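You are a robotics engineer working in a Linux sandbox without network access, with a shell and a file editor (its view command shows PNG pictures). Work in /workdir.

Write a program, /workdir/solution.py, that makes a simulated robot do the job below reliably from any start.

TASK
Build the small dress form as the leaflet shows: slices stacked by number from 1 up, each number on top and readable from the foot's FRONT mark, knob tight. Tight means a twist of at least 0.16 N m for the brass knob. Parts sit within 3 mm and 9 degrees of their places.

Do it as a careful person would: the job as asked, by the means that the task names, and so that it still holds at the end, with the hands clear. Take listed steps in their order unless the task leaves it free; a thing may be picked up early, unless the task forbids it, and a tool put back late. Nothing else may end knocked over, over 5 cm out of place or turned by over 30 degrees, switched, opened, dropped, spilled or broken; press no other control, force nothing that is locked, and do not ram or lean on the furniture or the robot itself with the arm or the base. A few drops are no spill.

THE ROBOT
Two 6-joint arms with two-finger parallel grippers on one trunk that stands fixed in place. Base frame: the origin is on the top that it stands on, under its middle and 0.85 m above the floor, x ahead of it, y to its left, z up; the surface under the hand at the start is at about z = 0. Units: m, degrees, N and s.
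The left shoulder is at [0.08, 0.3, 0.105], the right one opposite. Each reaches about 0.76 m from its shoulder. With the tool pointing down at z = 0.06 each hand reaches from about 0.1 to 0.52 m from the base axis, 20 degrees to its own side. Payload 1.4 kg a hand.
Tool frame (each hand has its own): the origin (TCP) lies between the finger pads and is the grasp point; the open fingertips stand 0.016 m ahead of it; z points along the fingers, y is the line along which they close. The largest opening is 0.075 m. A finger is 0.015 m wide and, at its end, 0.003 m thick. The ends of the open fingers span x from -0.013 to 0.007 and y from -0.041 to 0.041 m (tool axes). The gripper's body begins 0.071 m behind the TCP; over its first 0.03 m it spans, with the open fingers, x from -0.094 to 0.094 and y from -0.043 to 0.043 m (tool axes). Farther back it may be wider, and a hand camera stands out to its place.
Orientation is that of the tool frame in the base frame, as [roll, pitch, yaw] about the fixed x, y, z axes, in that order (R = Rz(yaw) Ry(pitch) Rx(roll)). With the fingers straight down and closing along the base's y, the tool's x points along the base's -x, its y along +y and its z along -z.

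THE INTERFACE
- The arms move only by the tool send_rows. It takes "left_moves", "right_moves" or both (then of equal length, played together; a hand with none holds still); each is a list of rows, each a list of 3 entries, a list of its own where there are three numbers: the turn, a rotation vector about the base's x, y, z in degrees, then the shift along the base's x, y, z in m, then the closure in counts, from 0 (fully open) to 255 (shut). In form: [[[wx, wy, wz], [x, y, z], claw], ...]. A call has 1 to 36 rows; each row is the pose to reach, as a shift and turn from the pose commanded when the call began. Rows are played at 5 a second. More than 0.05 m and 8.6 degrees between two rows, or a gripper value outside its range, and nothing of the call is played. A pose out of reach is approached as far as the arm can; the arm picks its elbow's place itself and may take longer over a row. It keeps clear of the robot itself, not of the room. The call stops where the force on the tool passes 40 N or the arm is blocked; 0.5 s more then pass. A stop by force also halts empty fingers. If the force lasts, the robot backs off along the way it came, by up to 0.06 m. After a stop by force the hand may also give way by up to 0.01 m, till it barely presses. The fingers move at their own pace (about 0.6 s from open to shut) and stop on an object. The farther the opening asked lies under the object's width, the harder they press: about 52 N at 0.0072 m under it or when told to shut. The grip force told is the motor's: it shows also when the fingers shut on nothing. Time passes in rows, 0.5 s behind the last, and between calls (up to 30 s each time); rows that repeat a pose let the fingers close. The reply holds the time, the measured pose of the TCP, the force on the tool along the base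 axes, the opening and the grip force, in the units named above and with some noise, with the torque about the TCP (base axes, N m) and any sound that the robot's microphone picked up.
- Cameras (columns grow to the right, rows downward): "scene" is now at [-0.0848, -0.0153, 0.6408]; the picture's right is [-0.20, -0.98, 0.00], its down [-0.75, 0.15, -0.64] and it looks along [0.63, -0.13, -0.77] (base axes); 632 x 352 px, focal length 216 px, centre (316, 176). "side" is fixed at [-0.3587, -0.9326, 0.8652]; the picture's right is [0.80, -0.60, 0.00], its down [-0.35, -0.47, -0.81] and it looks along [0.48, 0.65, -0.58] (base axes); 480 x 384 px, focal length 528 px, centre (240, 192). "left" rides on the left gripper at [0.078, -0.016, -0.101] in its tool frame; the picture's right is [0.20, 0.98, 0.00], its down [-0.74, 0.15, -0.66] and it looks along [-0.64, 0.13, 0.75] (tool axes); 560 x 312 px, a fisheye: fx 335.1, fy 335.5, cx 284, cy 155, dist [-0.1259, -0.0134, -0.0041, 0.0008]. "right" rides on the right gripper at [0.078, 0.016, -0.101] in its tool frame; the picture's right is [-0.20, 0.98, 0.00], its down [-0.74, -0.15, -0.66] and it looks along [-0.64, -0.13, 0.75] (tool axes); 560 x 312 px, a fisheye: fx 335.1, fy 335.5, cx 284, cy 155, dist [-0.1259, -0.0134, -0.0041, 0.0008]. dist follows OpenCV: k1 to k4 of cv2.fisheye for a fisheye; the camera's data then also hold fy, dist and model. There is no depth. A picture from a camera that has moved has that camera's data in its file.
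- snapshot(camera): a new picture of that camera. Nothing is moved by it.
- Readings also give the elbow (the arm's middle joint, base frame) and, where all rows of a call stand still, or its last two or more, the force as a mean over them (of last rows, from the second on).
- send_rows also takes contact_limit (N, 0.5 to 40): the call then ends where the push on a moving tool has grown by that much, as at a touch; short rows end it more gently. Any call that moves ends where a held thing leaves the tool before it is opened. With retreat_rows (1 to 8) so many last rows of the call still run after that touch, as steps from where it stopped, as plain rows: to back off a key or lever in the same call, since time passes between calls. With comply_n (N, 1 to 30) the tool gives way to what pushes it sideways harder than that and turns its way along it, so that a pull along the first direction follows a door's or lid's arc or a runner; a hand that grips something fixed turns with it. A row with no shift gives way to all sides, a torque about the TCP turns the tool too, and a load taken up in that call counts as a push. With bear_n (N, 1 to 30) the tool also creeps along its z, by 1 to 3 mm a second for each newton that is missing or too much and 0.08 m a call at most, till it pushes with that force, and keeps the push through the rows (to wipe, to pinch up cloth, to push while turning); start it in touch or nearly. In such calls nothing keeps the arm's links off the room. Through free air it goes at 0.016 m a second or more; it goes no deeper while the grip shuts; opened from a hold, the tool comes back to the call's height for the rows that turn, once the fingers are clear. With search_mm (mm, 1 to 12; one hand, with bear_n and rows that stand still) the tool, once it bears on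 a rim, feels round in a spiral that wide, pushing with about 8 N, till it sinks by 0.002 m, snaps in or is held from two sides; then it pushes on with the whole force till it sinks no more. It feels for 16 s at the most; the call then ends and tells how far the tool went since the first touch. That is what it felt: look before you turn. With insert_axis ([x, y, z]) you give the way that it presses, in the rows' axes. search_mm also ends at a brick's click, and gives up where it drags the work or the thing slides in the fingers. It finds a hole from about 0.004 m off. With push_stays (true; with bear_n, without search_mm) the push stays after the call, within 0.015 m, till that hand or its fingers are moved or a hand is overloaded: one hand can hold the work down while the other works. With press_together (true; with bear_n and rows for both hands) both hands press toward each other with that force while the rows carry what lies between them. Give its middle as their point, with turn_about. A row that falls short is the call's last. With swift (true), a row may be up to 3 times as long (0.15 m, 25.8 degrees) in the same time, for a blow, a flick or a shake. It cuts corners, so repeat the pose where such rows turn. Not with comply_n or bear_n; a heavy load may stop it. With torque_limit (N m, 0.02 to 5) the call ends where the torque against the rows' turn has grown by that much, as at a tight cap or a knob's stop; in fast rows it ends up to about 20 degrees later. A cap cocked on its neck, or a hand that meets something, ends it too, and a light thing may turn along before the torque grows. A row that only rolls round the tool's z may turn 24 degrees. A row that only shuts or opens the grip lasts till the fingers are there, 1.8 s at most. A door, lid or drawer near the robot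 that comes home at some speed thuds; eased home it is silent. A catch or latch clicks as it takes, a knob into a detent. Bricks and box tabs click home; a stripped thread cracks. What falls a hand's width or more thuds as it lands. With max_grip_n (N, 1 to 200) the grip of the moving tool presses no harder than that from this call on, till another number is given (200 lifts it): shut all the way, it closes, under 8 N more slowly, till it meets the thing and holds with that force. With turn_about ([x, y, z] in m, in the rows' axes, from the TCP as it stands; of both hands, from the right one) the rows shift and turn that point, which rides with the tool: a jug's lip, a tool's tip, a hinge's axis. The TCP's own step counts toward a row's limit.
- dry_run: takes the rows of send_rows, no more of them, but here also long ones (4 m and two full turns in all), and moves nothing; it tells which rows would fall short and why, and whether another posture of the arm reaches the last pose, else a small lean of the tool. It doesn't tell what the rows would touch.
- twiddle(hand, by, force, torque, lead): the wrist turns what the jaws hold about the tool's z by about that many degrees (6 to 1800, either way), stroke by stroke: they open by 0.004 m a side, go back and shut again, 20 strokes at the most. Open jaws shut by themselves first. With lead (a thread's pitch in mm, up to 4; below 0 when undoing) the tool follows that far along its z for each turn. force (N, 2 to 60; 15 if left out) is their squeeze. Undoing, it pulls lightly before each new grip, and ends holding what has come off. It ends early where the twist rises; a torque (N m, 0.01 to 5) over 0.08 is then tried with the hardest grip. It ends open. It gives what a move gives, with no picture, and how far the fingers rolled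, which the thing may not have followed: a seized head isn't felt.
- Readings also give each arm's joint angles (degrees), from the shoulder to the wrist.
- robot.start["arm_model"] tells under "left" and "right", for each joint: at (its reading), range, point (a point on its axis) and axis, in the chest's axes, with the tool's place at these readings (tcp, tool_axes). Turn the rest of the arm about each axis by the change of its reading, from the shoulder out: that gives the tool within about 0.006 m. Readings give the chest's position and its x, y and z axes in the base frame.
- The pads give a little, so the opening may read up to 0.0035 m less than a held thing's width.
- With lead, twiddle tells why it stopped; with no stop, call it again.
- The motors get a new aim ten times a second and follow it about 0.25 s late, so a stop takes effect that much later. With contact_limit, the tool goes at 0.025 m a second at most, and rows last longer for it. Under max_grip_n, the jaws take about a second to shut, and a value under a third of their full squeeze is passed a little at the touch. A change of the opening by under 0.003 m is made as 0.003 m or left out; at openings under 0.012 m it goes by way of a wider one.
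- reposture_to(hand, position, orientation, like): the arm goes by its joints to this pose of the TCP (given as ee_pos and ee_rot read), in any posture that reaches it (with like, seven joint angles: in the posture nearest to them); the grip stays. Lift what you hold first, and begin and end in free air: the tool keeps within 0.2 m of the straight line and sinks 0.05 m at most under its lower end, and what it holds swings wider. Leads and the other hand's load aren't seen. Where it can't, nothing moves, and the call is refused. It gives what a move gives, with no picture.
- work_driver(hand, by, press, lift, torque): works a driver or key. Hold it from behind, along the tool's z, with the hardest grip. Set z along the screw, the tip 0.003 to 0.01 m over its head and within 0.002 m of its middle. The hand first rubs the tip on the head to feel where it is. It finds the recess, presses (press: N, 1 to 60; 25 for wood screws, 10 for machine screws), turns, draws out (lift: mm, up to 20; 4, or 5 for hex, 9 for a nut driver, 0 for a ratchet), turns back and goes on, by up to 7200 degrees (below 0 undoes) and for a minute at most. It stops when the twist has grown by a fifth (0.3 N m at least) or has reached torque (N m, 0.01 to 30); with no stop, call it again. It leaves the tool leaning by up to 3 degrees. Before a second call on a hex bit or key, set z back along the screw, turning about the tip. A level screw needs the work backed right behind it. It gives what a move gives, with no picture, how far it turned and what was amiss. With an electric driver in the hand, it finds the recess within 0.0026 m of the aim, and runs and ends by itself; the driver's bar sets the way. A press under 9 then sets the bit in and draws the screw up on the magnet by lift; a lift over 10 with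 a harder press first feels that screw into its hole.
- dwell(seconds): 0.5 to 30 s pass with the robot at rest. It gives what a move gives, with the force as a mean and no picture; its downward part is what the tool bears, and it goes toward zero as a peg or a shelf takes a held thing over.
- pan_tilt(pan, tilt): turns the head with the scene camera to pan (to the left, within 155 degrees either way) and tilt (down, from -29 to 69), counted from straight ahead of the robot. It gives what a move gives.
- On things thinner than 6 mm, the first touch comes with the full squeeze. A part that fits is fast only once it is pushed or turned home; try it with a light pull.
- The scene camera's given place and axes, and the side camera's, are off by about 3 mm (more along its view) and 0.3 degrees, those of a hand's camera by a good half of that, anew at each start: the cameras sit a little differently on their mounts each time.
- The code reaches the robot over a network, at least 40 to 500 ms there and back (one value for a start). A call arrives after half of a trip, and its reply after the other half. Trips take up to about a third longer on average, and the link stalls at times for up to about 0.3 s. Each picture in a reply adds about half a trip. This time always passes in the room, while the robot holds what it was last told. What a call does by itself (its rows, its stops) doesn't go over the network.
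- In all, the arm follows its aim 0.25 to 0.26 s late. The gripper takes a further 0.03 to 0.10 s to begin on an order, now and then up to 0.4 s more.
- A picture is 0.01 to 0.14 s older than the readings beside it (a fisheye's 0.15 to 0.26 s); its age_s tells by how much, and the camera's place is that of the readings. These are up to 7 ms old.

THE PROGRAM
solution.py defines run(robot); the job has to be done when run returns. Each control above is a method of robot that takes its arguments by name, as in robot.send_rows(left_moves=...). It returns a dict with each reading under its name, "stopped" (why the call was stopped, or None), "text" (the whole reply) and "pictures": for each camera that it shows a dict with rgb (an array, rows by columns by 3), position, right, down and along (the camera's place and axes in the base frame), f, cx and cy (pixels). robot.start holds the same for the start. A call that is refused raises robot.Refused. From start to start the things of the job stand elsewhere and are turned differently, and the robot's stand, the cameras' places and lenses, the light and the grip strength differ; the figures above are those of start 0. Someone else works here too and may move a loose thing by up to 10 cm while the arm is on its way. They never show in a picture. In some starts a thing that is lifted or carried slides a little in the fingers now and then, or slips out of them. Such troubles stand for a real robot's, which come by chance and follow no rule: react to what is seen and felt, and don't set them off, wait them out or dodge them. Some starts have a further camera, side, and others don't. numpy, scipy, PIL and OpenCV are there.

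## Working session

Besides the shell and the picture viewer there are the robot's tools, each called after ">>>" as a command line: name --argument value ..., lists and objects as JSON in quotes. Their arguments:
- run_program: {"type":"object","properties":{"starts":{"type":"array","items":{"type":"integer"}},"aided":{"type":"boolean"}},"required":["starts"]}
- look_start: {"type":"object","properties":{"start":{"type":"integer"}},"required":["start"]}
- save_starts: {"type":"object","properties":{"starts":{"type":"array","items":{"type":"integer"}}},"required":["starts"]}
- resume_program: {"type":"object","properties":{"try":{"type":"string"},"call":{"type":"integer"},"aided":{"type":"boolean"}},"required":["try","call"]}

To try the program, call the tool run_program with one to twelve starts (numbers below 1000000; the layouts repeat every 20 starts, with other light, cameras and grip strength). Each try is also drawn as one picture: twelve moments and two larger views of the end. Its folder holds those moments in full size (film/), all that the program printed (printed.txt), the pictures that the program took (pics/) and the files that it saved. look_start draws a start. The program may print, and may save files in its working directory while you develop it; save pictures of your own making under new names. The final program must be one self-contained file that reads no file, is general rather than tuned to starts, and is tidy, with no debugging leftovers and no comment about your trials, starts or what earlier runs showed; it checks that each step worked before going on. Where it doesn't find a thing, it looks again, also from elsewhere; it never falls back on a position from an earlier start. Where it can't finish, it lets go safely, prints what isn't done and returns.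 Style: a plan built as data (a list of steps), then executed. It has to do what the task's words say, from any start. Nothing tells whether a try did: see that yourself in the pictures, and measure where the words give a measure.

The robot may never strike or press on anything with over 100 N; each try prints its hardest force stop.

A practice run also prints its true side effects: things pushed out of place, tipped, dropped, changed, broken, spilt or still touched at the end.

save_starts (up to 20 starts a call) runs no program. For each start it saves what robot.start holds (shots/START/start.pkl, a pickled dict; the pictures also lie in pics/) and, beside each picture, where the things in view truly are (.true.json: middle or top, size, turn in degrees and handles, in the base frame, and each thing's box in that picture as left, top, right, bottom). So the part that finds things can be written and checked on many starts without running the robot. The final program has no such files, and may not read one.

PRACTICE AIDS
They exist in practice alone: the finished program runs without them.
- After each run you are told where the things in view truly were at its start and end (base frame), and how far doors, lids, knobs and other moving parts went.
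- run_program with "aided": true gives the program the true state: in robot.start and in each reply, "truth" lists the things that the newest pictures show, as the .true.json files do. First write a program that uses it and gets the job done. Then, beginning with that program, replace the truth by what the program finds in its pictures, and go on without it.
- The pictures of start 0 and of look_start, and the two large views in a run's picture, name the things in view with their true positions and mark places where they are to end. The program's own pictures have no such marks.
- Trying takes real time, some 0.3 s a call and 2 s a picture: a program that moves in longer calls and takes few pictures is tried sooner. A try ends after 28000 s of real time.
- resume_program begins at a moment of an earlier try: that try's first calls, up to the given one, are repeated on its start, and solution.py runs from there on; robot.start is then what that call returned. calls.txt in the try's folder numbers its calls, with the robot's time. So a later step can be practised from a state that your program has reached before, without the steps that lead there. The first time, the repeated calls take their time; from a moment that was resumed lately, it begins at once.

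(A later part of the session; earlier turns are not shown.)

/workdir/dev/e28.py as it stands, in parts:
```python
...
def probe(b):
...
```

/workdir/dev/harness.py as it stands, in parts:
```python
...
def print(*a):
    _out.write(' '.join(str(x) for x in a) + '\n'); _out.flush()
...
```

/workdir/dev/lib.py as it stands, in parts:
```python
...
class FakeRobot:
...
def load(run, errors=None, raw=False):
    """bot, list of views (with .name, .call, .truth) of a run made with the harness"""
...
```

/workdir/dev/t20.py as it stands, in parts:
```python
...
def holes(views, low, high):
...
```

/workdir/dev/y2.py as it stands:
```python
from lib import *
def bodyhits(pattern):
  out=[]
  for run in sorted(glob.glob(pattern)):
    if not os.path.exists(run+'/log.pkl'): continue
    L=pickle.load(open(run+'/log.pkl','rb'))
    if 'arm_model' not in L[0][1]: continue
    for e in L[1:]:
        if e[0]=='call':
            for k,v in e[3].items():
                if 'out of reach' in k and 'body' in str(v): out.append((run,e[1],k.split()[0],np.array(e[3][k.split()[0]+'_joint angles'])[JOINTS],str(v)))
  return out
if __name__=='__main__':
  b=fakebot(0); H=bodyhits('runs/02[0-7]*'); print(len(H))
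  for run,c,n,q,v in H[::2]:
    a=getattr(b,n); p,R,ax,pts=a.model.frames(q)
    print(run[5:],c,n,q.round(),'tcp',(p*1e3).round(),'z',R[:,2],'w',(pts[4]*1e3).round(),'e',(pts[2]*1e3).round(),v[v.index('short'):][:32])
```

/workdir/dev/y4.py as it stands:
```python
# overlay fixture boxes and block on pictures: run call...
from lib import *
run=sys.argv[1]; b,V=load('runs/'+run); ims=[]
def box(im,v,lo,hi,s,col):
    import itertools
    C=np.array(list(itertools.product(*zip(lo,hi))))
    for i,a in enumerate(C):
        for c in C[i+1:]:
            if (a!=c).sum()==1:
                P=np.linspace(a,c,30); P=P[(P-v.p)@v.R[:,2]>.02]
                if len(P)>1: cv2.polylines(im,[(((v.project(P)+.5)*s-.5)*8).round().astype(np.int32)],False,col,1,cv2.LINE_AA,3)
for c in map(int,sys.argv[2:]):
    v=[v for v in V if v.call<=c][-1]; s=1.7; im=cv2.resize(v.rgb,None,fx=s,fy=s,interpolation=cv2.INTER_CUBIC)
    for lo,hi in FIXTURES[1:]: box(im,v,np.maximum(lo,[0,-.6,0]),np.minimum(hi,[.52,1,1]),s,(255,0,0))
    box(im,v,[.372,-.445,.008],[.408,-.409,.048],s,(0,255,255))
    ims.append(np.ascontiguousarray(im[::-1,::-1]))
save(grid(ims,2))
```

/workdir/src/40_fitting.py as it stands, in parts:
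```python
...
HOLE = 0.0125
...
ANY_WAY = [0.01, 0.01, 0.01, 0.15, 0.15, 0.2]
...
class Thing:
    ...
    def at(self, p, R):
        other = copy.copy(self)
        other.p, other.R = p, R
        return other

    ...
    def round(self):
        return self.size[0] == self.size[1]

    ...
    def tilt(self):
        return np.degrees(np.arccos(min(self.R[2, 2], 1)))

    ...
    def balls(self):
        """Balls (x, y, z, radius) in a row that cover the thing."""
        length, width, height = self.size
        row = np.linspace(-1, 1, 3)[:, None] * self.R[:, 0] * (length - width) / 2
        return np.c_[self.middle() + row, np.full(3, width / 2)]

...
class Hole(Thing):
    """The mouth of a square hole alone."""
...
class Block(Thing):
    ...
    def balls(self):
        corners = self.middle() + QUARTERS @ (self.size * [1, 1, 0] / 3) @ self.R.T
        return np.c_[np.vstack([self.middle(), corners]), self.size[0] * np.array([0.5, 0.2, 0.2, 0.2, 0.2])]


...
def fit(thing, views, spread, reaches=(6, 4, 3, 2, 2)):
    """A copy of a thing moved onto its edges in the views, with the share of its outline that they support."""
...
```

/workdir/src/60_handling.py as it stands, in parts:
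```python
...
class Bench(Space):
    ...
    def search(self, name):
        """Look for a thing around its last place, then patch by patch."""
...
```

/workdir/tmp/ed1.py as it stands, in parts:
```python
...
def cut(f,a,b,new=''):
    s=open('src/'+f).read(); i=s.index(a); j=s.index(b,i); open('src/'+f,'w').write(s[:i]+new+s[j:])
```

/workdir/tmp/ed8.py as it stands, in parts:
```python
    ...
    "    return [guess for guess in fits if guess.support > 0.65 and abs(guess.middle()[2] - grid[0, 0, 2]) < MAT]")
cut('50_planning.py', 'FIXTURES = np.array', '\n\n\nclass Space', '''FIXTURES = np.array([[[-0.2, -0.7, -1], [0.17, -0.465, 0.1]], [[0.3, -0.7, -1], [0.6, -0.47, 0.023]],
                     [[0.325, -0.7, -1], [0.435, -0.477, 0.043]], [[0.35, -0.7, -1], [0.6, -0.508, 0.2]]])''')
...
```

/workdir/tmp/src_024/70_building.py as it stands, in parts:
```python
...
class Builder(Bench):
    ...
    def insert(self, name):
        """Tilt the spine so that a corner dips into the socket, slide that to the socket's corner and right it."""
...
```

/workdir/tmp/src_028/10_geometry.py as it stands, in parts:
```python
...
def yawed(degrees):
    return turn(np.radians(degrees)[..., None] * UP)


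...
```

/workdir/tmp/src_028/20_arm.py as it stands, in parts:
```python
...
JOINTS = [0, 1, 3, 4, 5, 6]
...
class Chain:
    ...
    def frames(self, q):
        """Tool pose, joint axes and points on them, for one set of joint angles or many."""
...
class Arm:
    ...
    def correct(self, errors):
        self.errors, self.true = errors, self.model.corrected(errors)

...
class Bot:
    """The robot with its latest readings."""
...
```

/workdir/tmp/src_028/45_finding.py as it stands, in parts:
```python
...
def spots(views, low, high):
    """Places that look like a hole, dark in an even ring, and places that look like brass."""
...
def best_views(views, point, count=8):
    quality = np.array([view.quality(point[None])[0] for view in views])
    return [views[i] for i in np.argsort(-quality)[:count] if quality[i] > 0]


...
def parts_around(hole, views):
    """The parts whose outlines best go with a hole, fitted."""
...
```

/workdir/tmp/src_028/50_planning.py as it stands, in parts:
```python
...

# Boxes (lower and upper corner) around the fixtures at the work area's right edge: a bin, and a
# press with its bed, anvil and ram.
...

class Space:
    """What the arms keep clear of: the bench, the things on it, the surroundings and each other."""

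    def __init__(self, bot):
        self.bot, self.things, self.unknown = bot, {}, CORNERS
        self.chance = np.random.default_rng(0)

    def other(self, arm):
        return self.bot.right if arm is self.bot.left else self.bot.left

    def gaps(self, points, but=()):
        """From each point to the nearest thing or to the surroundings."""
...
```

View /workdir/tmp/m0.png

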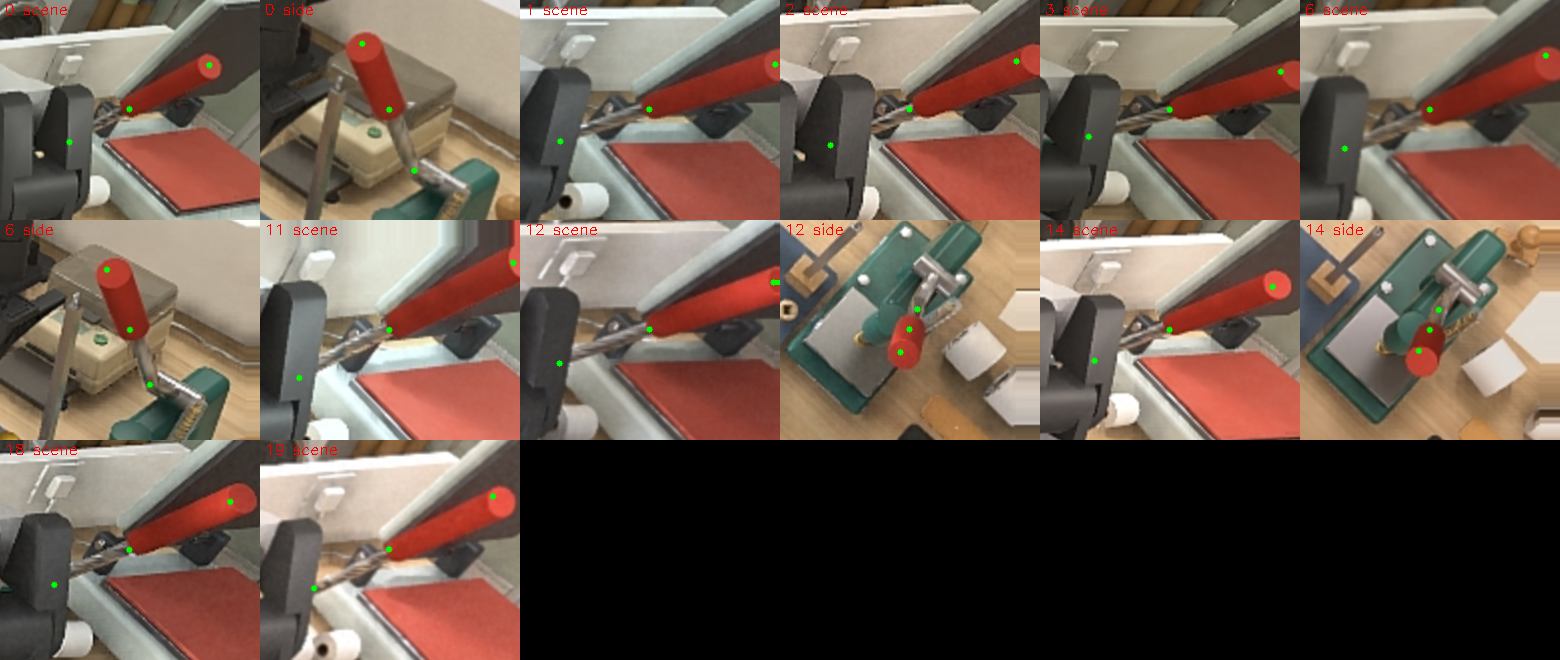

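```bash
cd /workdir; cat > dev/z3.py <<'E'
from lib import *
for run in sys.argv[1:]:
  L=pickle.load(open('runs/'+run+'/log.pkl','rb')); b=Bot(FakeRobot(L[0][1])); last=None
  for e in L:
    if e[0]=='view': getattr(b,e[2]).correct(e[3]['errors'])
    if e[0]=='call' and 'right_joint angles' in e[3]:
        for k in e[3]:
            if 'leant' in k:
                a=b.left if 'left' in k else b.right
                for r in (last,e[3]):
                    q=np.array(r[a.name+'_joint angles'])[JOINTS]; p,R,ax,pts=a.true.frames(q)
                    print(e[1],a.name[0],k[-4:],q.round(),'tcp',(p*1e3).round(),'e',(pts[2]*1e3).round(),'j4',(pts[3]*1e3).round(),'j5',(pts[4]*1e3).round()) if r is e[3] else None
        last=e[3]
E
python dev/z3.py 025_start121 025_start125; sed -n 440,466p runs/025_start121/out.txt | cut -c1-150; sed -n 185,193p runs/025_start125/out.txt | cut -c1-150
```

```text
933 l 10 N [ 74.  10.  99.  70.  87. -13.] tcp [150.  43.  97.] e [ 84. 229. 361.] j4 [154. -12. 335.] j5 [166. -46. 259.]
934 l 10 N [ 74.   9. 106.  58.  87. -12.] tcp [154.  22.  70.] e [ 82. 234. 362.] j4 [150.  -4. 312.] j5 [164. -47. 242.]
935 l 11 N [ 74.   9. 107.  56.  87. -12.] tcp [154.  23.  67.] e [ 81. 237. 362.] j4 [149.  -1. 310.] j5 [163. -45. 240.]
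936 l 10 N [ 74.   8. 107.  58.  87. -12.] tcp [153.  26.  71.] e [ 81. 239. 362.] j4 [149.   1. 314.] j5 [163. -42. 243.]
937 l  5 N [ 74.   8. 107.  58.  87. -12.] tcp [153.  27.  71.] e [ 81. 239. 362.] j4 [150.   1. 314.] j5 [164. -42. 243.]
938 l  5 N [ 74.  10. 100.  69.  87. -13.] tcp [151.  41.  95.] e [ 83. 231. 361.] j4 [153. -10. 334.] j5 [165. -45. 259.]
939 l  6 N [ -1. -14. 104.  76.  88.  -1.] tcp [271. 299. 172.] e [ 23. 293. 357.] j4 [268. 298. 416.] j5 [321. 300. 351.]
981 r 22 N [ 75.   0. 112.  81. 100.   0.] tcp [ 136. -152.  111.] e [  74. -285.  364.] j4 [139. -44. 329.] j5 [145. -27. 248.]
983 r  8 N [ 75.   0. 112.  81. 100.   0.] tcp [ 135. -152.  111.] e [  74. -285.  364.] j4 [139. -44. 329.] j5 [145. -26. 248.]
984 r  7 N [ 75.   0. 112.  81. 100.   0.] tcp [ 135. -152.  111.] e [  74. -285.  364.] j4 [139. -44. 329.] j5 [145. -26. 248.]
985 r  7 N [  4. -16. 108.  74.  92.   4.] tcp [ 271. -288.  164.] e [  16. -311.  353.] j4 [ 262. -293.  409.] j5 [ 316. -289.  345.]
1005 l 10 N [ 70.  -6. 120.  64. 107. -74.] tcp [236. 115. 102.] e [ 62. 302. 363.] j4 [148.  69. 318.] j5 [162.  33. 243.]
1007 l  9 N [ 70.  -6. 117.  83.  89. -52.] tcp [155. 171. 112.] e [ 62. 303. 363.] j4 [149.  68. 333.] j5 [156.  53. 251.]
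1140 l 11 N [ 76.   1. 108.  82.  94. -65.] tcp [176. 114. 118.] e [ 71. 270. 365.] j4 [134.  27. 340.] j5 [141.   7. 259.]
1142 l 15 N [ 77.  -7. 118.  72.  89. -25.] tcp [130. 134.  96.] e [ 63. 305. 363.] j4 [120.  61. 329.] j5 [128.  32. 250.]
1144 l 15 N [  7.  13. 109.  82.  78.   9.] tcp [236. 238.  92.] e [144. 284. 360.] j4 [383. 256. 285.] j5 [386. 256. 201.]
1270 l 13 N [ 77.  -2. 115.  73. 100. -61.] tcp [185. 113. 102.] e [ 67. 284. 365.] j4 [124.  42. 324.] j5 [132.  15. 245.]
1272 l  7 N [ 50.  -5. 104.  81. 106. -62.] tcp [274. 183. 168.] e [ 64. 295. 364.] j4 [224. 101. 386.] j5 [248.  74. 310.]
1290 r  8 N [ 71.  -2. 110.  83.  81. -63.] tcp [ 138. -134.  114.] e [  72. -295.  364.] j4 [154. -57. 347.] j5 [162. -38. 265.]
1292 r  6 N [ 33.   4. 112.  67. 101. -46.] tcp [ 298. -228.   84.] e [ 100. -286.  364.] j4 [ 308. -153.  314.] j5 [ 337. -135.  237.]
446 l  5 N [ 77.  10.  99.  65.  89. -16.] tcp [152.  27.  96.] e [ 89. 231. 362.] j4 [147. -13. 337.] j5 [158. -52. 263.]
#915    lower -64.0 behind 10.8 [-1.77  0.62]
#915    seat 0.8
== checkpoint 918
STEP 18 ('stack', 'slice 13') 2854.6
#923 relook knob 0.94 [151.95  31.18  23.  ] -25.5 by [-0.16 -0.21 -0.02]
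#923 carry slice 13 left merit 8.0 heading -89 lean -0 roll 0 to yaw -88
#926 relook slice 13 0.98 [381.84 284.67  20.62] -89.3 by [-0.02 -0.06 -0.84]
#929    trim [-0.02 -2.26  1.18]
#930 at slice 13 [0.65 0.21 0.27]
#931 grip slice 13 0.0328 [-0.19 -1.68  6.26]
   !! note 933 the left forearm leant on something, up to 10 N : 
   !! note 934 the left forearm leant on something, up to 10 N : 
   !! note 935 the left forearm leant on something, up to 11 N : 
#935    lower -4.0 behind 27.6 [-0.03 -5.97]
   !! note 936 the left forearm leant on something, up to 10 N : 
   !! note 937 the left forearm leant on something, up to 5 N : 
#937 put slice 13 [ 0.08 -6.46 23.6 ]
   !! note 938 the left forearm leant on something, up to 5 N : 
   !! note 939 the left forearm leant on something, up to 6 N : 
#942 relook slice 13 0.42 [151.36  24.44  36.54] -85.9 by [-0.67 -0.29  1.54]
#958 found {'knob': 0.67}
#972 found {'knob': 0.59}
   !! stop 981 stopped in row 27 (right hand): the arm was blocked (forearm on something outside); the commanded pose is now the measured one
   !! note 981 the right forearm leant on something, up to 22 N : 
   !! note 981 stops so far : 1
   !! note 981 stopped in row 27 (right hand) : the arm was blocked (forearm on something outside); the commanded pose is now the measured one
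TROUBLE #981 the right arm was stopped
#435 carry slice 3 left merit 8.0 heading -90 lean -0 roll 0 to yaw -94
#438 relook slice 3 1.00 [384.34 379.02  23.21] -89.7 by [ 0.72 -0.11  0.23]
#441    trim [0.43 0.53 1.35]
#442    trim [ 0.87 -0.75  1.04]
#443 at slice 3 [ 0.06 -0.03  0.36]
#444 grip slice 3 0.0526 [ 0.29 -2.19  6.35]
   !! note 446 the left forearm leant on something, up to 5 N : 
#447    trim [ 0.03 -1.1   0.93]
#449    lower -4.0 behind 3.6 [ 0.15 -0.19]
```

```bash
cd /workdir; ls tmp | grep src; diff <(grep -A8 "def balls(self, qs" tmp/src_025/20_arm.py; grep "^LINK" tmp/src_025/20_arm.py; grep "^STAGES\|^BODY" tmp/src_025/*.py | cut -d: -f2) <(grep -A8 "def balls(self, qs" src/20_arm.py; grep "^LINK" src/20_arm.py; grep "^STAGES\|^BODY" src/*.py| cut -d: -f2)
```

```text
src_018
src_024
src_025
src_027
src_028
3,8c3,4
<         p, R, axes, points = self.true.frames(qs)
<         finger = FINGER + [0, width / 2, 0, 0]
<         hand = np.vstack([finger, finger * [1, -1, 1, 1], PALM * [1, -self.side, 1, 1]])
<         if self.held is not None:
<             hand = np.vstack([hand, self.held.balls()])
<         links = np.concatenate([[points[:, 4] - 0.02 * axes[:, 4]], np.linspace(points[:, 2], points[:, 3], 6),
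---
>         (p, R, axes, points), hand = self.true.frames(qs), self.hand_balls(width)
>         links = np.concatenate([[points[:, 4] + 0.025 * self.side * axes[:, 4]], np.linspace(points[:, 2], points[:, 3], 6),
9a6,9
>         return (np.concatenate([p[:, None] + hand[:, :3] @ R.swapaxes(1, 2), links], 1),
>                 np.r_[hand[:, 3], np.full(links.shape[1], LINK)])
> 
>     def weight(self, q):
```

View /workdir/runs/025_start121/film.png

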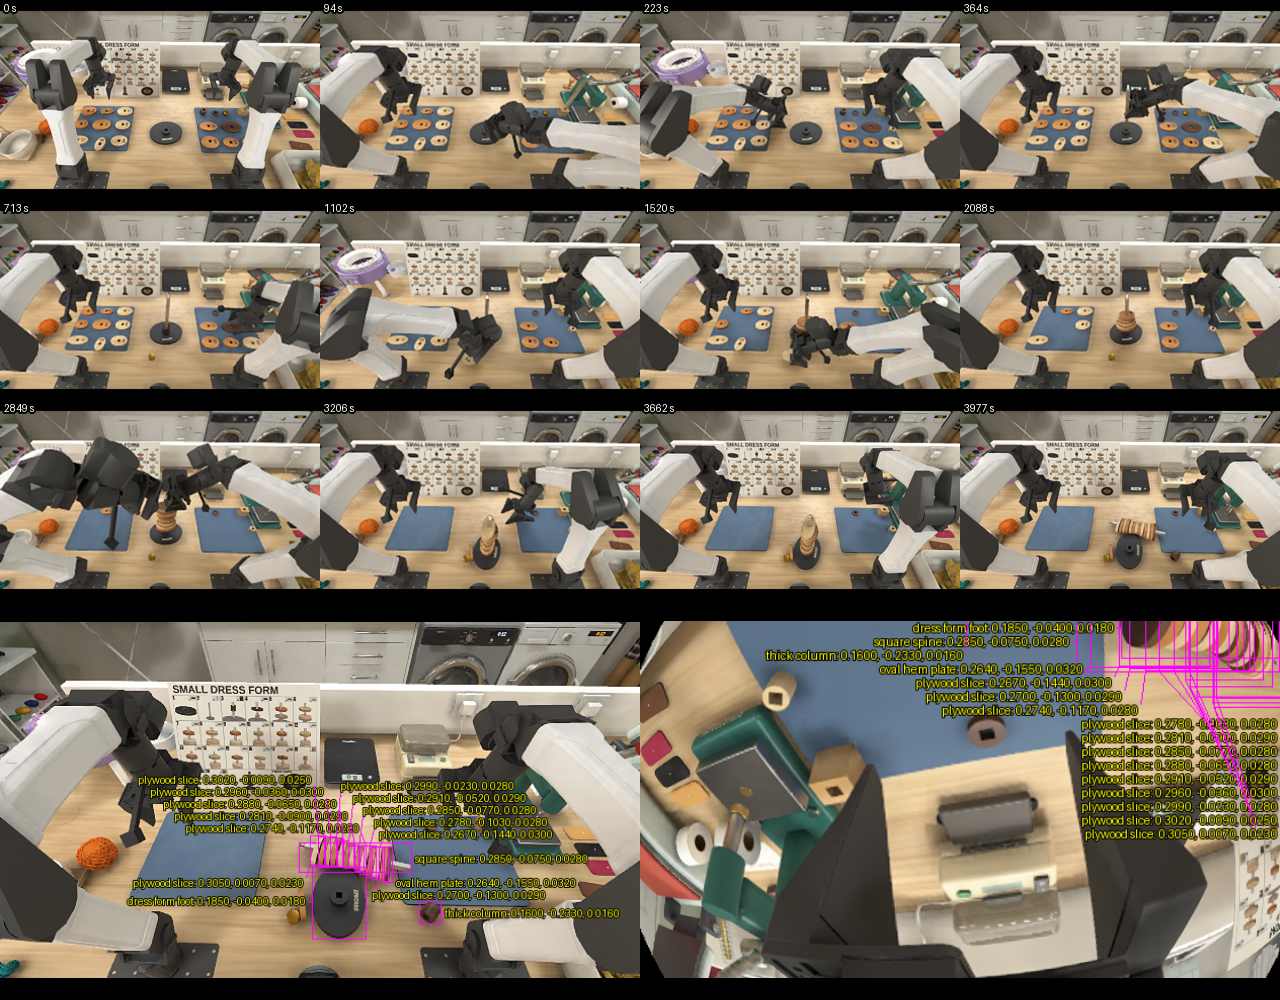

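```bash
cd /workdir; cat > dev/z4.py <<'E'
from lib import *
import re
P=pickle.load(open('runs/028_start143/probe.pkl','rb')); L=pickle.load(open('runs/028_start143/log.pkl','rb')); b=Bot(FakeRobot(L[0][1])); a=b.right; a.correct(np.zeros(17))
good,bad=[],[]
for qs,t in P:
    m=re.search(r'\(row (\d+): ([^;]*);',t)
    if not m: good+=list(qs); continue
    n=int(m.group(1)); good+=list(qs[:n-1])
    if 'body' in m.group(2): bad.append(qs[n-1])
good,bad=np.array(good),np.array(bad); print(len(good),len(bad))
def seg(C,r,A,Bv):
    d=Bv-A; t=np.clip(((C-A[...,None,:])*d[...,None,:]).sum(-1)/(d*d).sum(-1)[...,None],0,1)
    return (np.linalg.norm(C-A[...,None,:]-t[...,None]*d[...,None,:],axis=-1)-r)
def feats(q):
    C,r=a.balls(q,.075); p,R,ax,pts=a.model.frames(q); n=len(r)-8; z=np.zeros((len(q),3))
    pole=seg(C,r,z,z+[0,0,.7]); base=seg(C[:,:n+1],r[:n+1],pts[:,0]*[1,1,0],pts[:,0]*[1,1,0]+[0,0,.1]); upper=seg(C[:,:n+1],r[:n+1],pts[:,1],pts[:,2])
    S=Space(b); 
    return np.c_[pole.min(1),base.min(1),upper.min(1),S.gaps(C).__sub__(r).min(1)]*1e3,np.c_[pole.argmin(1),base.argmin(1),upper.argmin(1)],pts,p
if __name__=='__main__':
    fg,ig,_,_=feats(good); fb,ib,pts,p=feats(bad)
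    print('good min',fg.min(0),np.percentile(fg,[.3,1,3],axis=0))
    for i in np.argsort(-fb[:,3])[:45]: print(bad[i].round(),fb[i].round(),ib[i],'tcp',(p[i]*1e3).round(),'w',(pts[i,4]*1e3).round())
E
python dev/z4.py
```

```text
12695 104
good min [ -42.5    44.14   39.59 -218.13] [[ -14.39   73.15   58.25 -152.4 ]
 [   1.47   97.82   78.31 -129.72]
 [  33.62  134.55  105.66 -113.52]]
[ 62.  -1. 129.  71.  72.  24.] [ 98. 111.  95.  36.] [ 8 11 17] tcp [  62. -150.   65.] w [182. -71. 181.]
[116. -56. 156.  27.  95.   5.] [69. 66. 49. -9.] [12 33 33] tcp [-26. -98.  95.] w [   1. -179.  260.]
[118. -22. 137.  73.  91.  59.] [ 65.  65.  45. -12.] [34 17 17] tcp [ -21. -219.   65.] w [ -31. -126.  221.]
[ 85.  21. 108.   1.  98.  -7.] [ 38. 335. 274. -12.] [39 33 30] tcp [133. 190.  56.] w [ 97. 122. 226.]
[  6. -34. 163.  55. 142. -84.] [257.  58.  47. -16.] [37 10 29] tcp [ 161. -449.   77.] w [ 194. -287.  140.]
[ 84.  18. 109.  -2.  67. -66.] [ 44. 367. 276. -19.] [39 30 30] tcp [ 90. 221.  98.] w [105. 114. 243.]
[ 39.   3. 143.  80. 123. -56.] [224.  52.  38. -23.] [38 10 10] tcp [ 189. -354.   82.] w [ 214. -178.  119.]
[88. -0. 98. 20. 64. 61.] [ 26. 384. 271. -24.] [40 33 30] tcp [-36. 145. 281.] w [ 69.  53. 397.]
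[ 92.  -2. 141.  76. 145.  65.] [ 43.  50.  40. -25.] [34 33 33] tcp [ 171. -212.   70.] w [ 53. -95. 141.]
[ -3. -32. 160.  55. 119. -70.] [248.  49.  55. -26.] [36 10 28] tcp [ 140. -422.   27.] w [ 206. -309.  150.]
[ 85.   5. 107.   7.  59.  49.] [ 24. 346. 275. -26.] [33 33 30] tcp [-13. 161. 214.] w [ 94.  73. 334.]
[-52. -53. 135.  59. 107.   1.] [113.  58.  38. -27.] [35 33 33] tcp [ 119. -453.  147.] w [ 135. -396.  324.]
[ 64.   1. 137.  77.  98. -52.] [139.  48.  36. -27.] [34  1  6] tcp [ 144. -259.   50.] w [ 158. -101.  141.]
[-18. -32. 139.  79.  92. -82.] [220.  54.  34. -29.] [35  7  7] tcp [ 143. -378.   79.] w [ 215. -351.  240.]
[108. -52. 149.  10. 110.  50.] [ 20. 182. 165. -30.] [ 3 30 30] tcp [ -5. -22. 202.] w [  15. -164.  314.]
[ 55. -29. 138.  51.  86.  -7.] [144.  61.  40. -30.] [10 33 33] tcp [ 161. -145.   73.] w [ 179. -131.  258.]
[ 83.  17. 117.   7.  89.  40.] [ 19. 324. 262. -31.] [33 33 30] tcp [ 84. 143.  26.] w [107.  90. 201.]
[-26. -27. 150.  67. 131. -89.] [210.  59.  45. -32.] [35 10 10] tcp [  96. -476.   90.] w [ 208. -373.  179.]
[ 67.   8. 117.  61.  54.  37.] [ 16. 203. 169. -34.] [ 0 19 33] tcp [ 41. -37.  85.] w [186.  -2. 194.]
[ -6. -48. 135.  62. 128.  15.] [244.  56.  37. -34.] [37 33 33] tcp [ 187. -408.  151.] w [ 196. -315.  312.]
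[ 85. -37. 142.  66.  95.  15.] [ 87.  61.  37. -37.] [34 33 33] tcp [  72. -193.   67.] w [  73. -137.  244.]
[ 79. -15. 133.  27.  56. -51.] [ 13. 203. 183. -37.] [10 33 33] tcp [55. 14. 92.] w [111. -32. 259.]
[ 79.   4. 120.  18.  70.  36.] [ 12. 262. 236. -38.] [33 33 33] tcp [50. 89. 82.] w [125.  46. 245.]
[ 78. -17. 131.  31.  65. -12.] [ 12. 141. 121. -38.] [10 33 33] tcp [ 60.  -6. 101.] w [115. -40. 275.]
[ 90.  -6. 124.   7.  55. -35.] [ 12. 278. 250. -38.] [23 33 30] tcp [-12. 100. 149.] w [ 63.  19. 297.]
[118. -11. 108. -34. 121.  13.] [ 11. 391. 264. -39.] [26 30 34] tcp [-74. 120. 463.] w [-63. -66. 467.]
[ 91. -14. 158. -69. 105.  10.] [ 11. 203. 172. -39.] [33 30 34] tcp [ 84.  89. 218.] w [ 55. -90. 255.]
[100. -50. 146. -10.  87.  85.] [ 10. 213. 194. -40.] [16 30 30] tcp [-43.  -7. 318.] w [  36. -163.  352.]
[ 90.  -5. 129.  -3.  52. -69.] [  9. 288. 244. -41.] [28 30 30] tcp [-10. 121. 145.] w [ 61.  17. 274.]
[108. -35. 131. -20. 108.  17.] [  8. 290. 248. -42.] [22 30 30] tcp [-10.  54. 373.] w [   5. -127.  412.]
[77. 23. 96. 77. 71. 41.] [  8. 244. 190. -42.] [33 17 33] tcp [ 43. -13.  79.] w [146.  75. 202.]
[ 83.  -1. 135. -41.  31.  22.] [  7. 265. 245. -43.] [33 33 33] tcp [-46.  89. 195.] w [ 97.   6. 278.]
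[ 82. -10. 122.   6.  83.  64.] [  7. 309. 253. -43.] [32 30 30] tcp [ 62. 126. 205.] w [104.   3. 331.]
[ 89. -14. 117.   8.  96.  55.] [  7. 327. 262. -43.] [32 30 30] tcp [ 51. 127. 258.] w [ 67.  -9. 378.]
[111. -33. 109.  -4.  86.  79.] [  7. 361. 276. -43.] [21 30 30] tcp [-110.  -12.  508.] w [   2. -151.  503.]
[ 90. -11. 111.  59. 124.  79.] [  7. 237. 212. -43.] [33 19 19] tcp [118.  -1. 157.] w [ 61. -15. 325.]
[ 84. -25. 139.  18.  71. -32.] [  7. 167. 147. -43.] [10 33 33] tcp [ 58.  11. 115.] w [ 84. -65. 281.]
[ 80. -34. 146.  24.  75.  62.] [  6. 186. 165. -44.] [ 0 30 30] tcp [ 27. -26. 114.] w [  96. -101.  264.]
[ 79.  -1. 127.  49.  66. -18.] [  5. 113.  91. -45.] [10 33 33] tcp [ 47. -69.  38.] w [115. -11. 201.]
[ 81. -17. 115.  70.  65.  85.] [  4. 190. 167. -46.] [ 4 21 21] tcp [-13. -53. 180.] w [ 97. -55. 319.]
[ 80.  13. 117.  25.  53.  59.] [  3. 302. 248. -47.] [32 33 33] tcp [-7. 80. 74.] w [124.  68. 200.]
[ 89.  -3. 120.  42.  89.  -1.] [  2. 163. 139. -48.] [ 8 33 33] tcp [64. -2. 72.] w [ 67.  14. 257.]
[ 94.  17. 132. -42.  37. -39.] [  1. 307. 248. -49.] [40 30 34] tcp [-87. 141.  85.] w [ 35.  55. 193.]
[ 90. -13. 107.   5.  67.  84.] [  0. 366. 275. -50.] [31 30 30] tcp [-48. 115. 366.] w [ 59. -11. 431.]
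[ 95.   1. 116.   2.  75.  -7.] [ -1. 302. 267. -51.] [40 33 30] tcp [-18. 152. 161.] w [ 29.  53. 311.]
```

```bash
cd /workdir; cat > dev/z5.py <<'E'
from z4 import *
from y2 import bodyhits
H=[h for h in bodyhits('runs/02[0-8]*') if h[2]=='right']; q=np.array([h[3] for h in H]); f,i,pts,p=feats(q)
for k in range(0,len(q),2): print(H[k][0][5:],H[k][1],q[k].round(),f[k].round(),i[k],'tcp',(p[k]*1e3).round(),'w',(pts[k,4]*1e3).round(),'e',(pts[k,2]*1e3).round())
# postures of normal work
Q=[]
for run in glob.glob('runs/025*'):
    for e in pickle.load(open(run+'/log.pkl','rb')):
        if e[0]=='call' and 'right_joint angles' in e[3]: Q.append(np.array(e[3]['right_joint angles'])[JOINTS])
Q=np.array(Q); f,i,_,_=feats(Q); print(len(Q),np.percentile(f,[0,.2,1,5],axis=0)); print('fold',np.percentile(Q[:,2],[95,99,100]),np.percentile(Q[:,2]+Q[:,3],[95,99,100]), 'J5',np.percentile(Q[:,4],[0,1,99,100]))
fg=feats(good)[0]; ok=fg[:,3]>0; G=good[ok]; print('good & clear', np.percentile(G[:,2]+G[:,3],[95,99,100]), np.percentile(G[:,4],[99,100]))
print(G[(G[:,2]>145)&(G[:,3]>40)&(G[:,4]>130)].round())
E
python dev/z5.py
```

```text
12695 104
027_start121 238 [113. -13. 154.  50. 154. -75.] [ 59. 103.  96.   9.] [34 10 29] tcp [ 165. -115.  106.] w [ -12. -127.  130.] e [  75. -336.  363.]
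027_start121 285 [101. -25. 153.  52. 143. -69.] [ 55. 101.  88.   5.] [34 10  9] tcp [ 192. -150.  101.] w [  27. -125.  167.] e [  77. -390.  344.]
027_start126 198 [111. -22. 153.  60. 149. -80.] [72. 82. 72.  7.] [34 10 10] tcp [ 173. -135.  116.] w [  -1. -143.  154.] e [  89. -375.  349.]
027_start126 224 [116. -21. 152.  63. 145. -78.] [78. 77. 67.  2.] [34 10 10] tcp [ 158. -131.  109.] w [ -14. -146.  155.] e [  92. -366.  352.]
027_start127 300 [115. -15. 151.  58. 152. -69.] [67. 98. 88. 17.] [34 10 10] tcp [ 158. -119.  115.] w [ -20. -133.  143.] e [  80. -343.  360.]
027_start127 347 [110. -19. 151.  57. 147. -68.] [56. 98. 88.  6.] [34 10 10] tcp [ 170. -130.  110.] w [  -4. -127.  156.] e [  82. -360.  355.]
027_start131 268 [114. -21. 153.  56. 152. -75.] [71. 95. 85. 20.] [34 10 10] tcp [ 162. -121.  120.] w [ -13. -139.  154.] e [  91. -368.  352.]
027_start131 293 [112. -20. 153.  56. 150. -75.] [65. 94. 85. 15.] [34 10 10] tcp [ 167. -125.  114.] w [  -8. -135.  151.] e [  86. -364.  354.]
027_start131 297 [111. -20. 153.  55. 151. -75.] [64. 95. 86. 14.] [34 10 10] tcp [ 172. -128.  113.] w [  -4. -134.  148.] e [  84. -364.  354.]
027_start137 218 [ 89. -19. 155.  58. 151. -70.] [80. 82. 77.  7.] [34 10 25] tcp [ 228. -202.  109.] w [  64. -134.  137.] e [  58. -366.  355.]
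027_start137 222 [ 87. -22. 156.  58. 149. -70.] [85. 80. 74.  4.] [34 10 25] tcp [ 229. -210.  107.] w [  69. -137.  143.] e [  56. -378.  350.]
027_start137 227 [ 87. -22. 155.  58. 151. -69.] [81. 87. 80. 12.] [34 10 10] tcp [ 231. -204.  113.] w [  69. -133.  147.] e [  56. -378.  350.]
027_start138 237 [114. -15. 151.  58. 152. -69.] [63. 99. 89. 13.] [34 10 10] tcp [ 163. -121.  119.] w [ -15. -130.  146.] e [  80. -345.  360.]
027_start138 280 [114. -14. 154.  50. 153. -70.] [ 63. 103.  94.  13.] [34 10 29] tcp [ 163. -119.  105.] w [ -14. -131.  133.] e [  78. -342.  361.]
027_start143 239 [113. -20. 152.  59. 149. -75.] [69. 90. 79. 14.] [34 10 10] tcp [ 164. -127.  115.] w [ -10. -138.  155.] e [  88. -365.  353.]
027_start143 261 [109. -22. 153.  58. 149. -78.] [66. 87. 77. 12.] [34 10 10] tcp [ 177. -136.  115.] w [   3. -137.  156.] e [  86. -376.  349.]
027_start143 266 [104. -25. 153.  58. 144. -77.] [64. 83. 73.  8.] [34 10 10] tcp [ 187. -151.  104.] w [  19. -135.  163.] e [  82. -389.  344.]
027_start144 238 [102. -28. 152.  55. 141. -68.] [60. 97. 83. 10.] [34 10  9] tcp [ 187. -151.  105.] w [  24. -130.  179.] e [  82. -403.  338.]
027_start144 264 [117. -27. 152.  56. 145. -67.] [78. 98. 85. 23.] [34 10  9] tcp [ 151. -125.  115.] w [ -18. -145.  174.] e [ 104. -389.  341.]
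027_start144 291 [108. -21. 154.  55. 153. -78.] [63. 93. 84. 13.] [34 10 10] tcp [ 183. -135.  118.] w [   7. -134.  149.] e [  83. -371.  352.]
12158 [[  51.62   89.06   43.37 -117.71]
 [  60.61   97.1    75.82 -107.97]
 [  66.22  121.01   91.4   -90.67]
 [  75.06  167.95   96.8    -7.2 ]]
fold [145.4 153.4 154.8] [183.1  198.94 205.7 ] J5 [ 25.6   33.26 132.8  138.2 ]
good & clear [185.78 202.66 222.3 ] [146.7  158.77]
[[ 24. -42. 147.  49. 132.  44.]
 [ 25. -44. 149.  48. 134.  45.]
 [ 30. -38. 147.  52. 146.  56.]
 [ 31. -41. 150.  51. 148.  58.]
 [ 32. -43. 153.  50. 150.  60.]
 [ 33. -46. 156.  49. 152.  63.]
 [ 41. -25. 146.  72. 151.  91.]
 [ 43. -27. 149.  71. 153.  94.]
 [ 44. -29. 151.  71. 156.  98.]
 [  8. -29. 146.  56. 144. -45.]
 [  8. -31. 149.  55. 147. -47.]
 [  8. -33. 152.  54. 149. -49.]
 [  9. -35. 155.  53. 151. -51.]
 [  9. -38. 158.  52. 154. -53.]
 [  5. -22. 145.  60. 132. -67.]
 [  5. -24. 148.  60. 134. -70.]
 [  5. -26. 151.  59. 135. -73.]]
```

```bash
cd /workdir; cat dev/ed1.py; cat > dev/z6.py <<'E'
from lib import *
note=lambda *a,**k:None
def true_col(v):
    t=[t for t in v.truth if 'column' in t['name']][0]; return np.array(t['centre'])
for run,first,last in [('028_start187',144,159),('028_start187',2,58),('028_start127',144,158),('028_start147',144,159),('028_start147',160,172),('028_start167',2,58)]:
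    b,V=load('runs/'+run); vs=[v for v in V if first<=v.call<=last and v.name=='right']
    if first<10:
        e=[v for v in V if v.name=='right' and v.call>100][0]; b,V=load('runs/'+run,errors=dict(right=b.right.errors,left=b.left.errors)); vs=[v for v in V if first<=v.call<=last and v.name=='right']
    c=true_col(vs[0]); holes,_=spots(vs,[.3,-.54],[.55,-.3]); d=np.linalg.norm((holes-c)[:,:2],axis=1)
    print(run,len(vs),c,'hole rank',d.argmin(),holes[d.argmin()]*1e3)
    spot=holes[d.argmin()]; near=best_views(vs,spot)
    hole=max((fit(Hole("hole", [HOLE] * 3).at(spot, yawed(yaw)), near, ANY_WAY) for yaw in (0.0, 30.0, 60.0)),key=lambda hole: hole.support)
    print('   hole %.2f tilt %.0f'%(hole.support,hole.tilt()),hole.p*1e3,[(p.name,'%.2f'%p.support,'%.0f'%p.tilt()) for p in parts_around(hole,near)])
E
python dev/z6.py
```

```text
import re
def sub(f,a,b):
    s=open('src/'+f).read(); assert s.count(a)==1,(f,a,s.count(a)); open('src/'+f,'w').write(s.replace(a,b))
def cut(f,a,b,new=''):
    s=open('src/'+f).read(); i=s.index(a); j=s.index(b,i); open('src/'+f,'w').write(s[:i]+new+s[j:])
028_start187 6 [ 0.44 -0.45  0.02] hole rank 1 [ 446. -446.   37.]
   hole 0.79 tilt 28 [ 446.74 -447.49   36.21] [('column', '0.74', '25'), ('column', '0.74', '25'), ('cap', '0.63', '27'), ('cap', '0.63', '27')]
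028_start187 28 [ 0.44 -0.45  0.02] hole rank 1 [ 420. -300.   10.]
   hole 0.67 tilt 6 [ 413.53 -294.63   17.15] [('cap', '0.71', '1'), ('cap', '0.71', '1'), ('slice 5', '0.37', '5'), ('slice 7', '0.34', '4')]
028_start127 6 [ 0.44 -0.45  0.02] hole rank 1 [ 446. -446.   37.]
   hole 0.71 tilt 27 [ 447.11 -448.     36.37] [('column', '0.57', '24'), ('column', '0.57', '24'), ('cap', '0.51', '27'), ('cap', '0.51', '27')]
028_start147 6 [ 0.44 -0.45  0.02] hole rank 1 [ 444. -446.   37.]
   hole 0.61 tilt 18 [ 445.51 -444.75   37.14] [('neck', '0.40', '11'), ('neck', '0.40', '11'), ('cap', '0.40', '19'), ('cap', '0.40', '19')]
028_start147 6 [ 0.44 -0.45  0.02] hole rank 1 [ 448. -446.   37.]
   hole 0.79 tilt 30 [ 447.71 -446.39   35.72] [('column', '0.76', '26'), ('column', '0.76', '26'), ('cap', '0.60', '27'), ('cap', '0.60', '27')]
028_start167 28 [ 0.44 -0.45  0.02] hole rank 2 [ 446. -446.   37.]
   hole 0.85 tilt 25 [ 444.96 -446.25   35.9 ] [('cap', '0.63', '27'), ('cap', '0.63', '27'), ('column', '0.62', '26'), ('column', '0.62', '26')]
```

```bash
cd /workdir; cat > /tmp/p.py <<'E'
import sys; sys.path.insert(0,'dev')
from ed1 import *
cut('50_planning.py','# Boxes (lower and upper corner)','\n\nclass Space','''# Boxes (lower and upper corner) around the fixtures at the work area's edge: a bin, a press with its
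# bed, anvil, ram and lever, and the tray of a machine.
FIXTURES = np.array([[[-0.2, -0.7, -1], [0.17, -0.465, 0.1]], [[0.3, -0.7, -1], [0.6, -0.47, 0.023]],
                     [[0.325, -0.7, -1], [0.435, -0.477, 0.043]], [[0.35, -0.7, -1], [0.6, -0.508, 0.25]],
                     [[0.3, -0.7, 0.25], [0.39, -0.51, 0.34]], [[0.245, -0.7, 0.32], [0.335, -0.505, 0.435]],
                     [[0.49, -0.35, -1], [0.6, -0.245, 0.028]]])
''')
E
python /tmp/p.py; sed -i 's/np.minimum(hi,\[.52,1,1\])/np.minimum(hi,[.56,1,1])/' dev/y4.py; python dev/y4.py 028_start187 163 174 151 153
```

```text
(no output)
```

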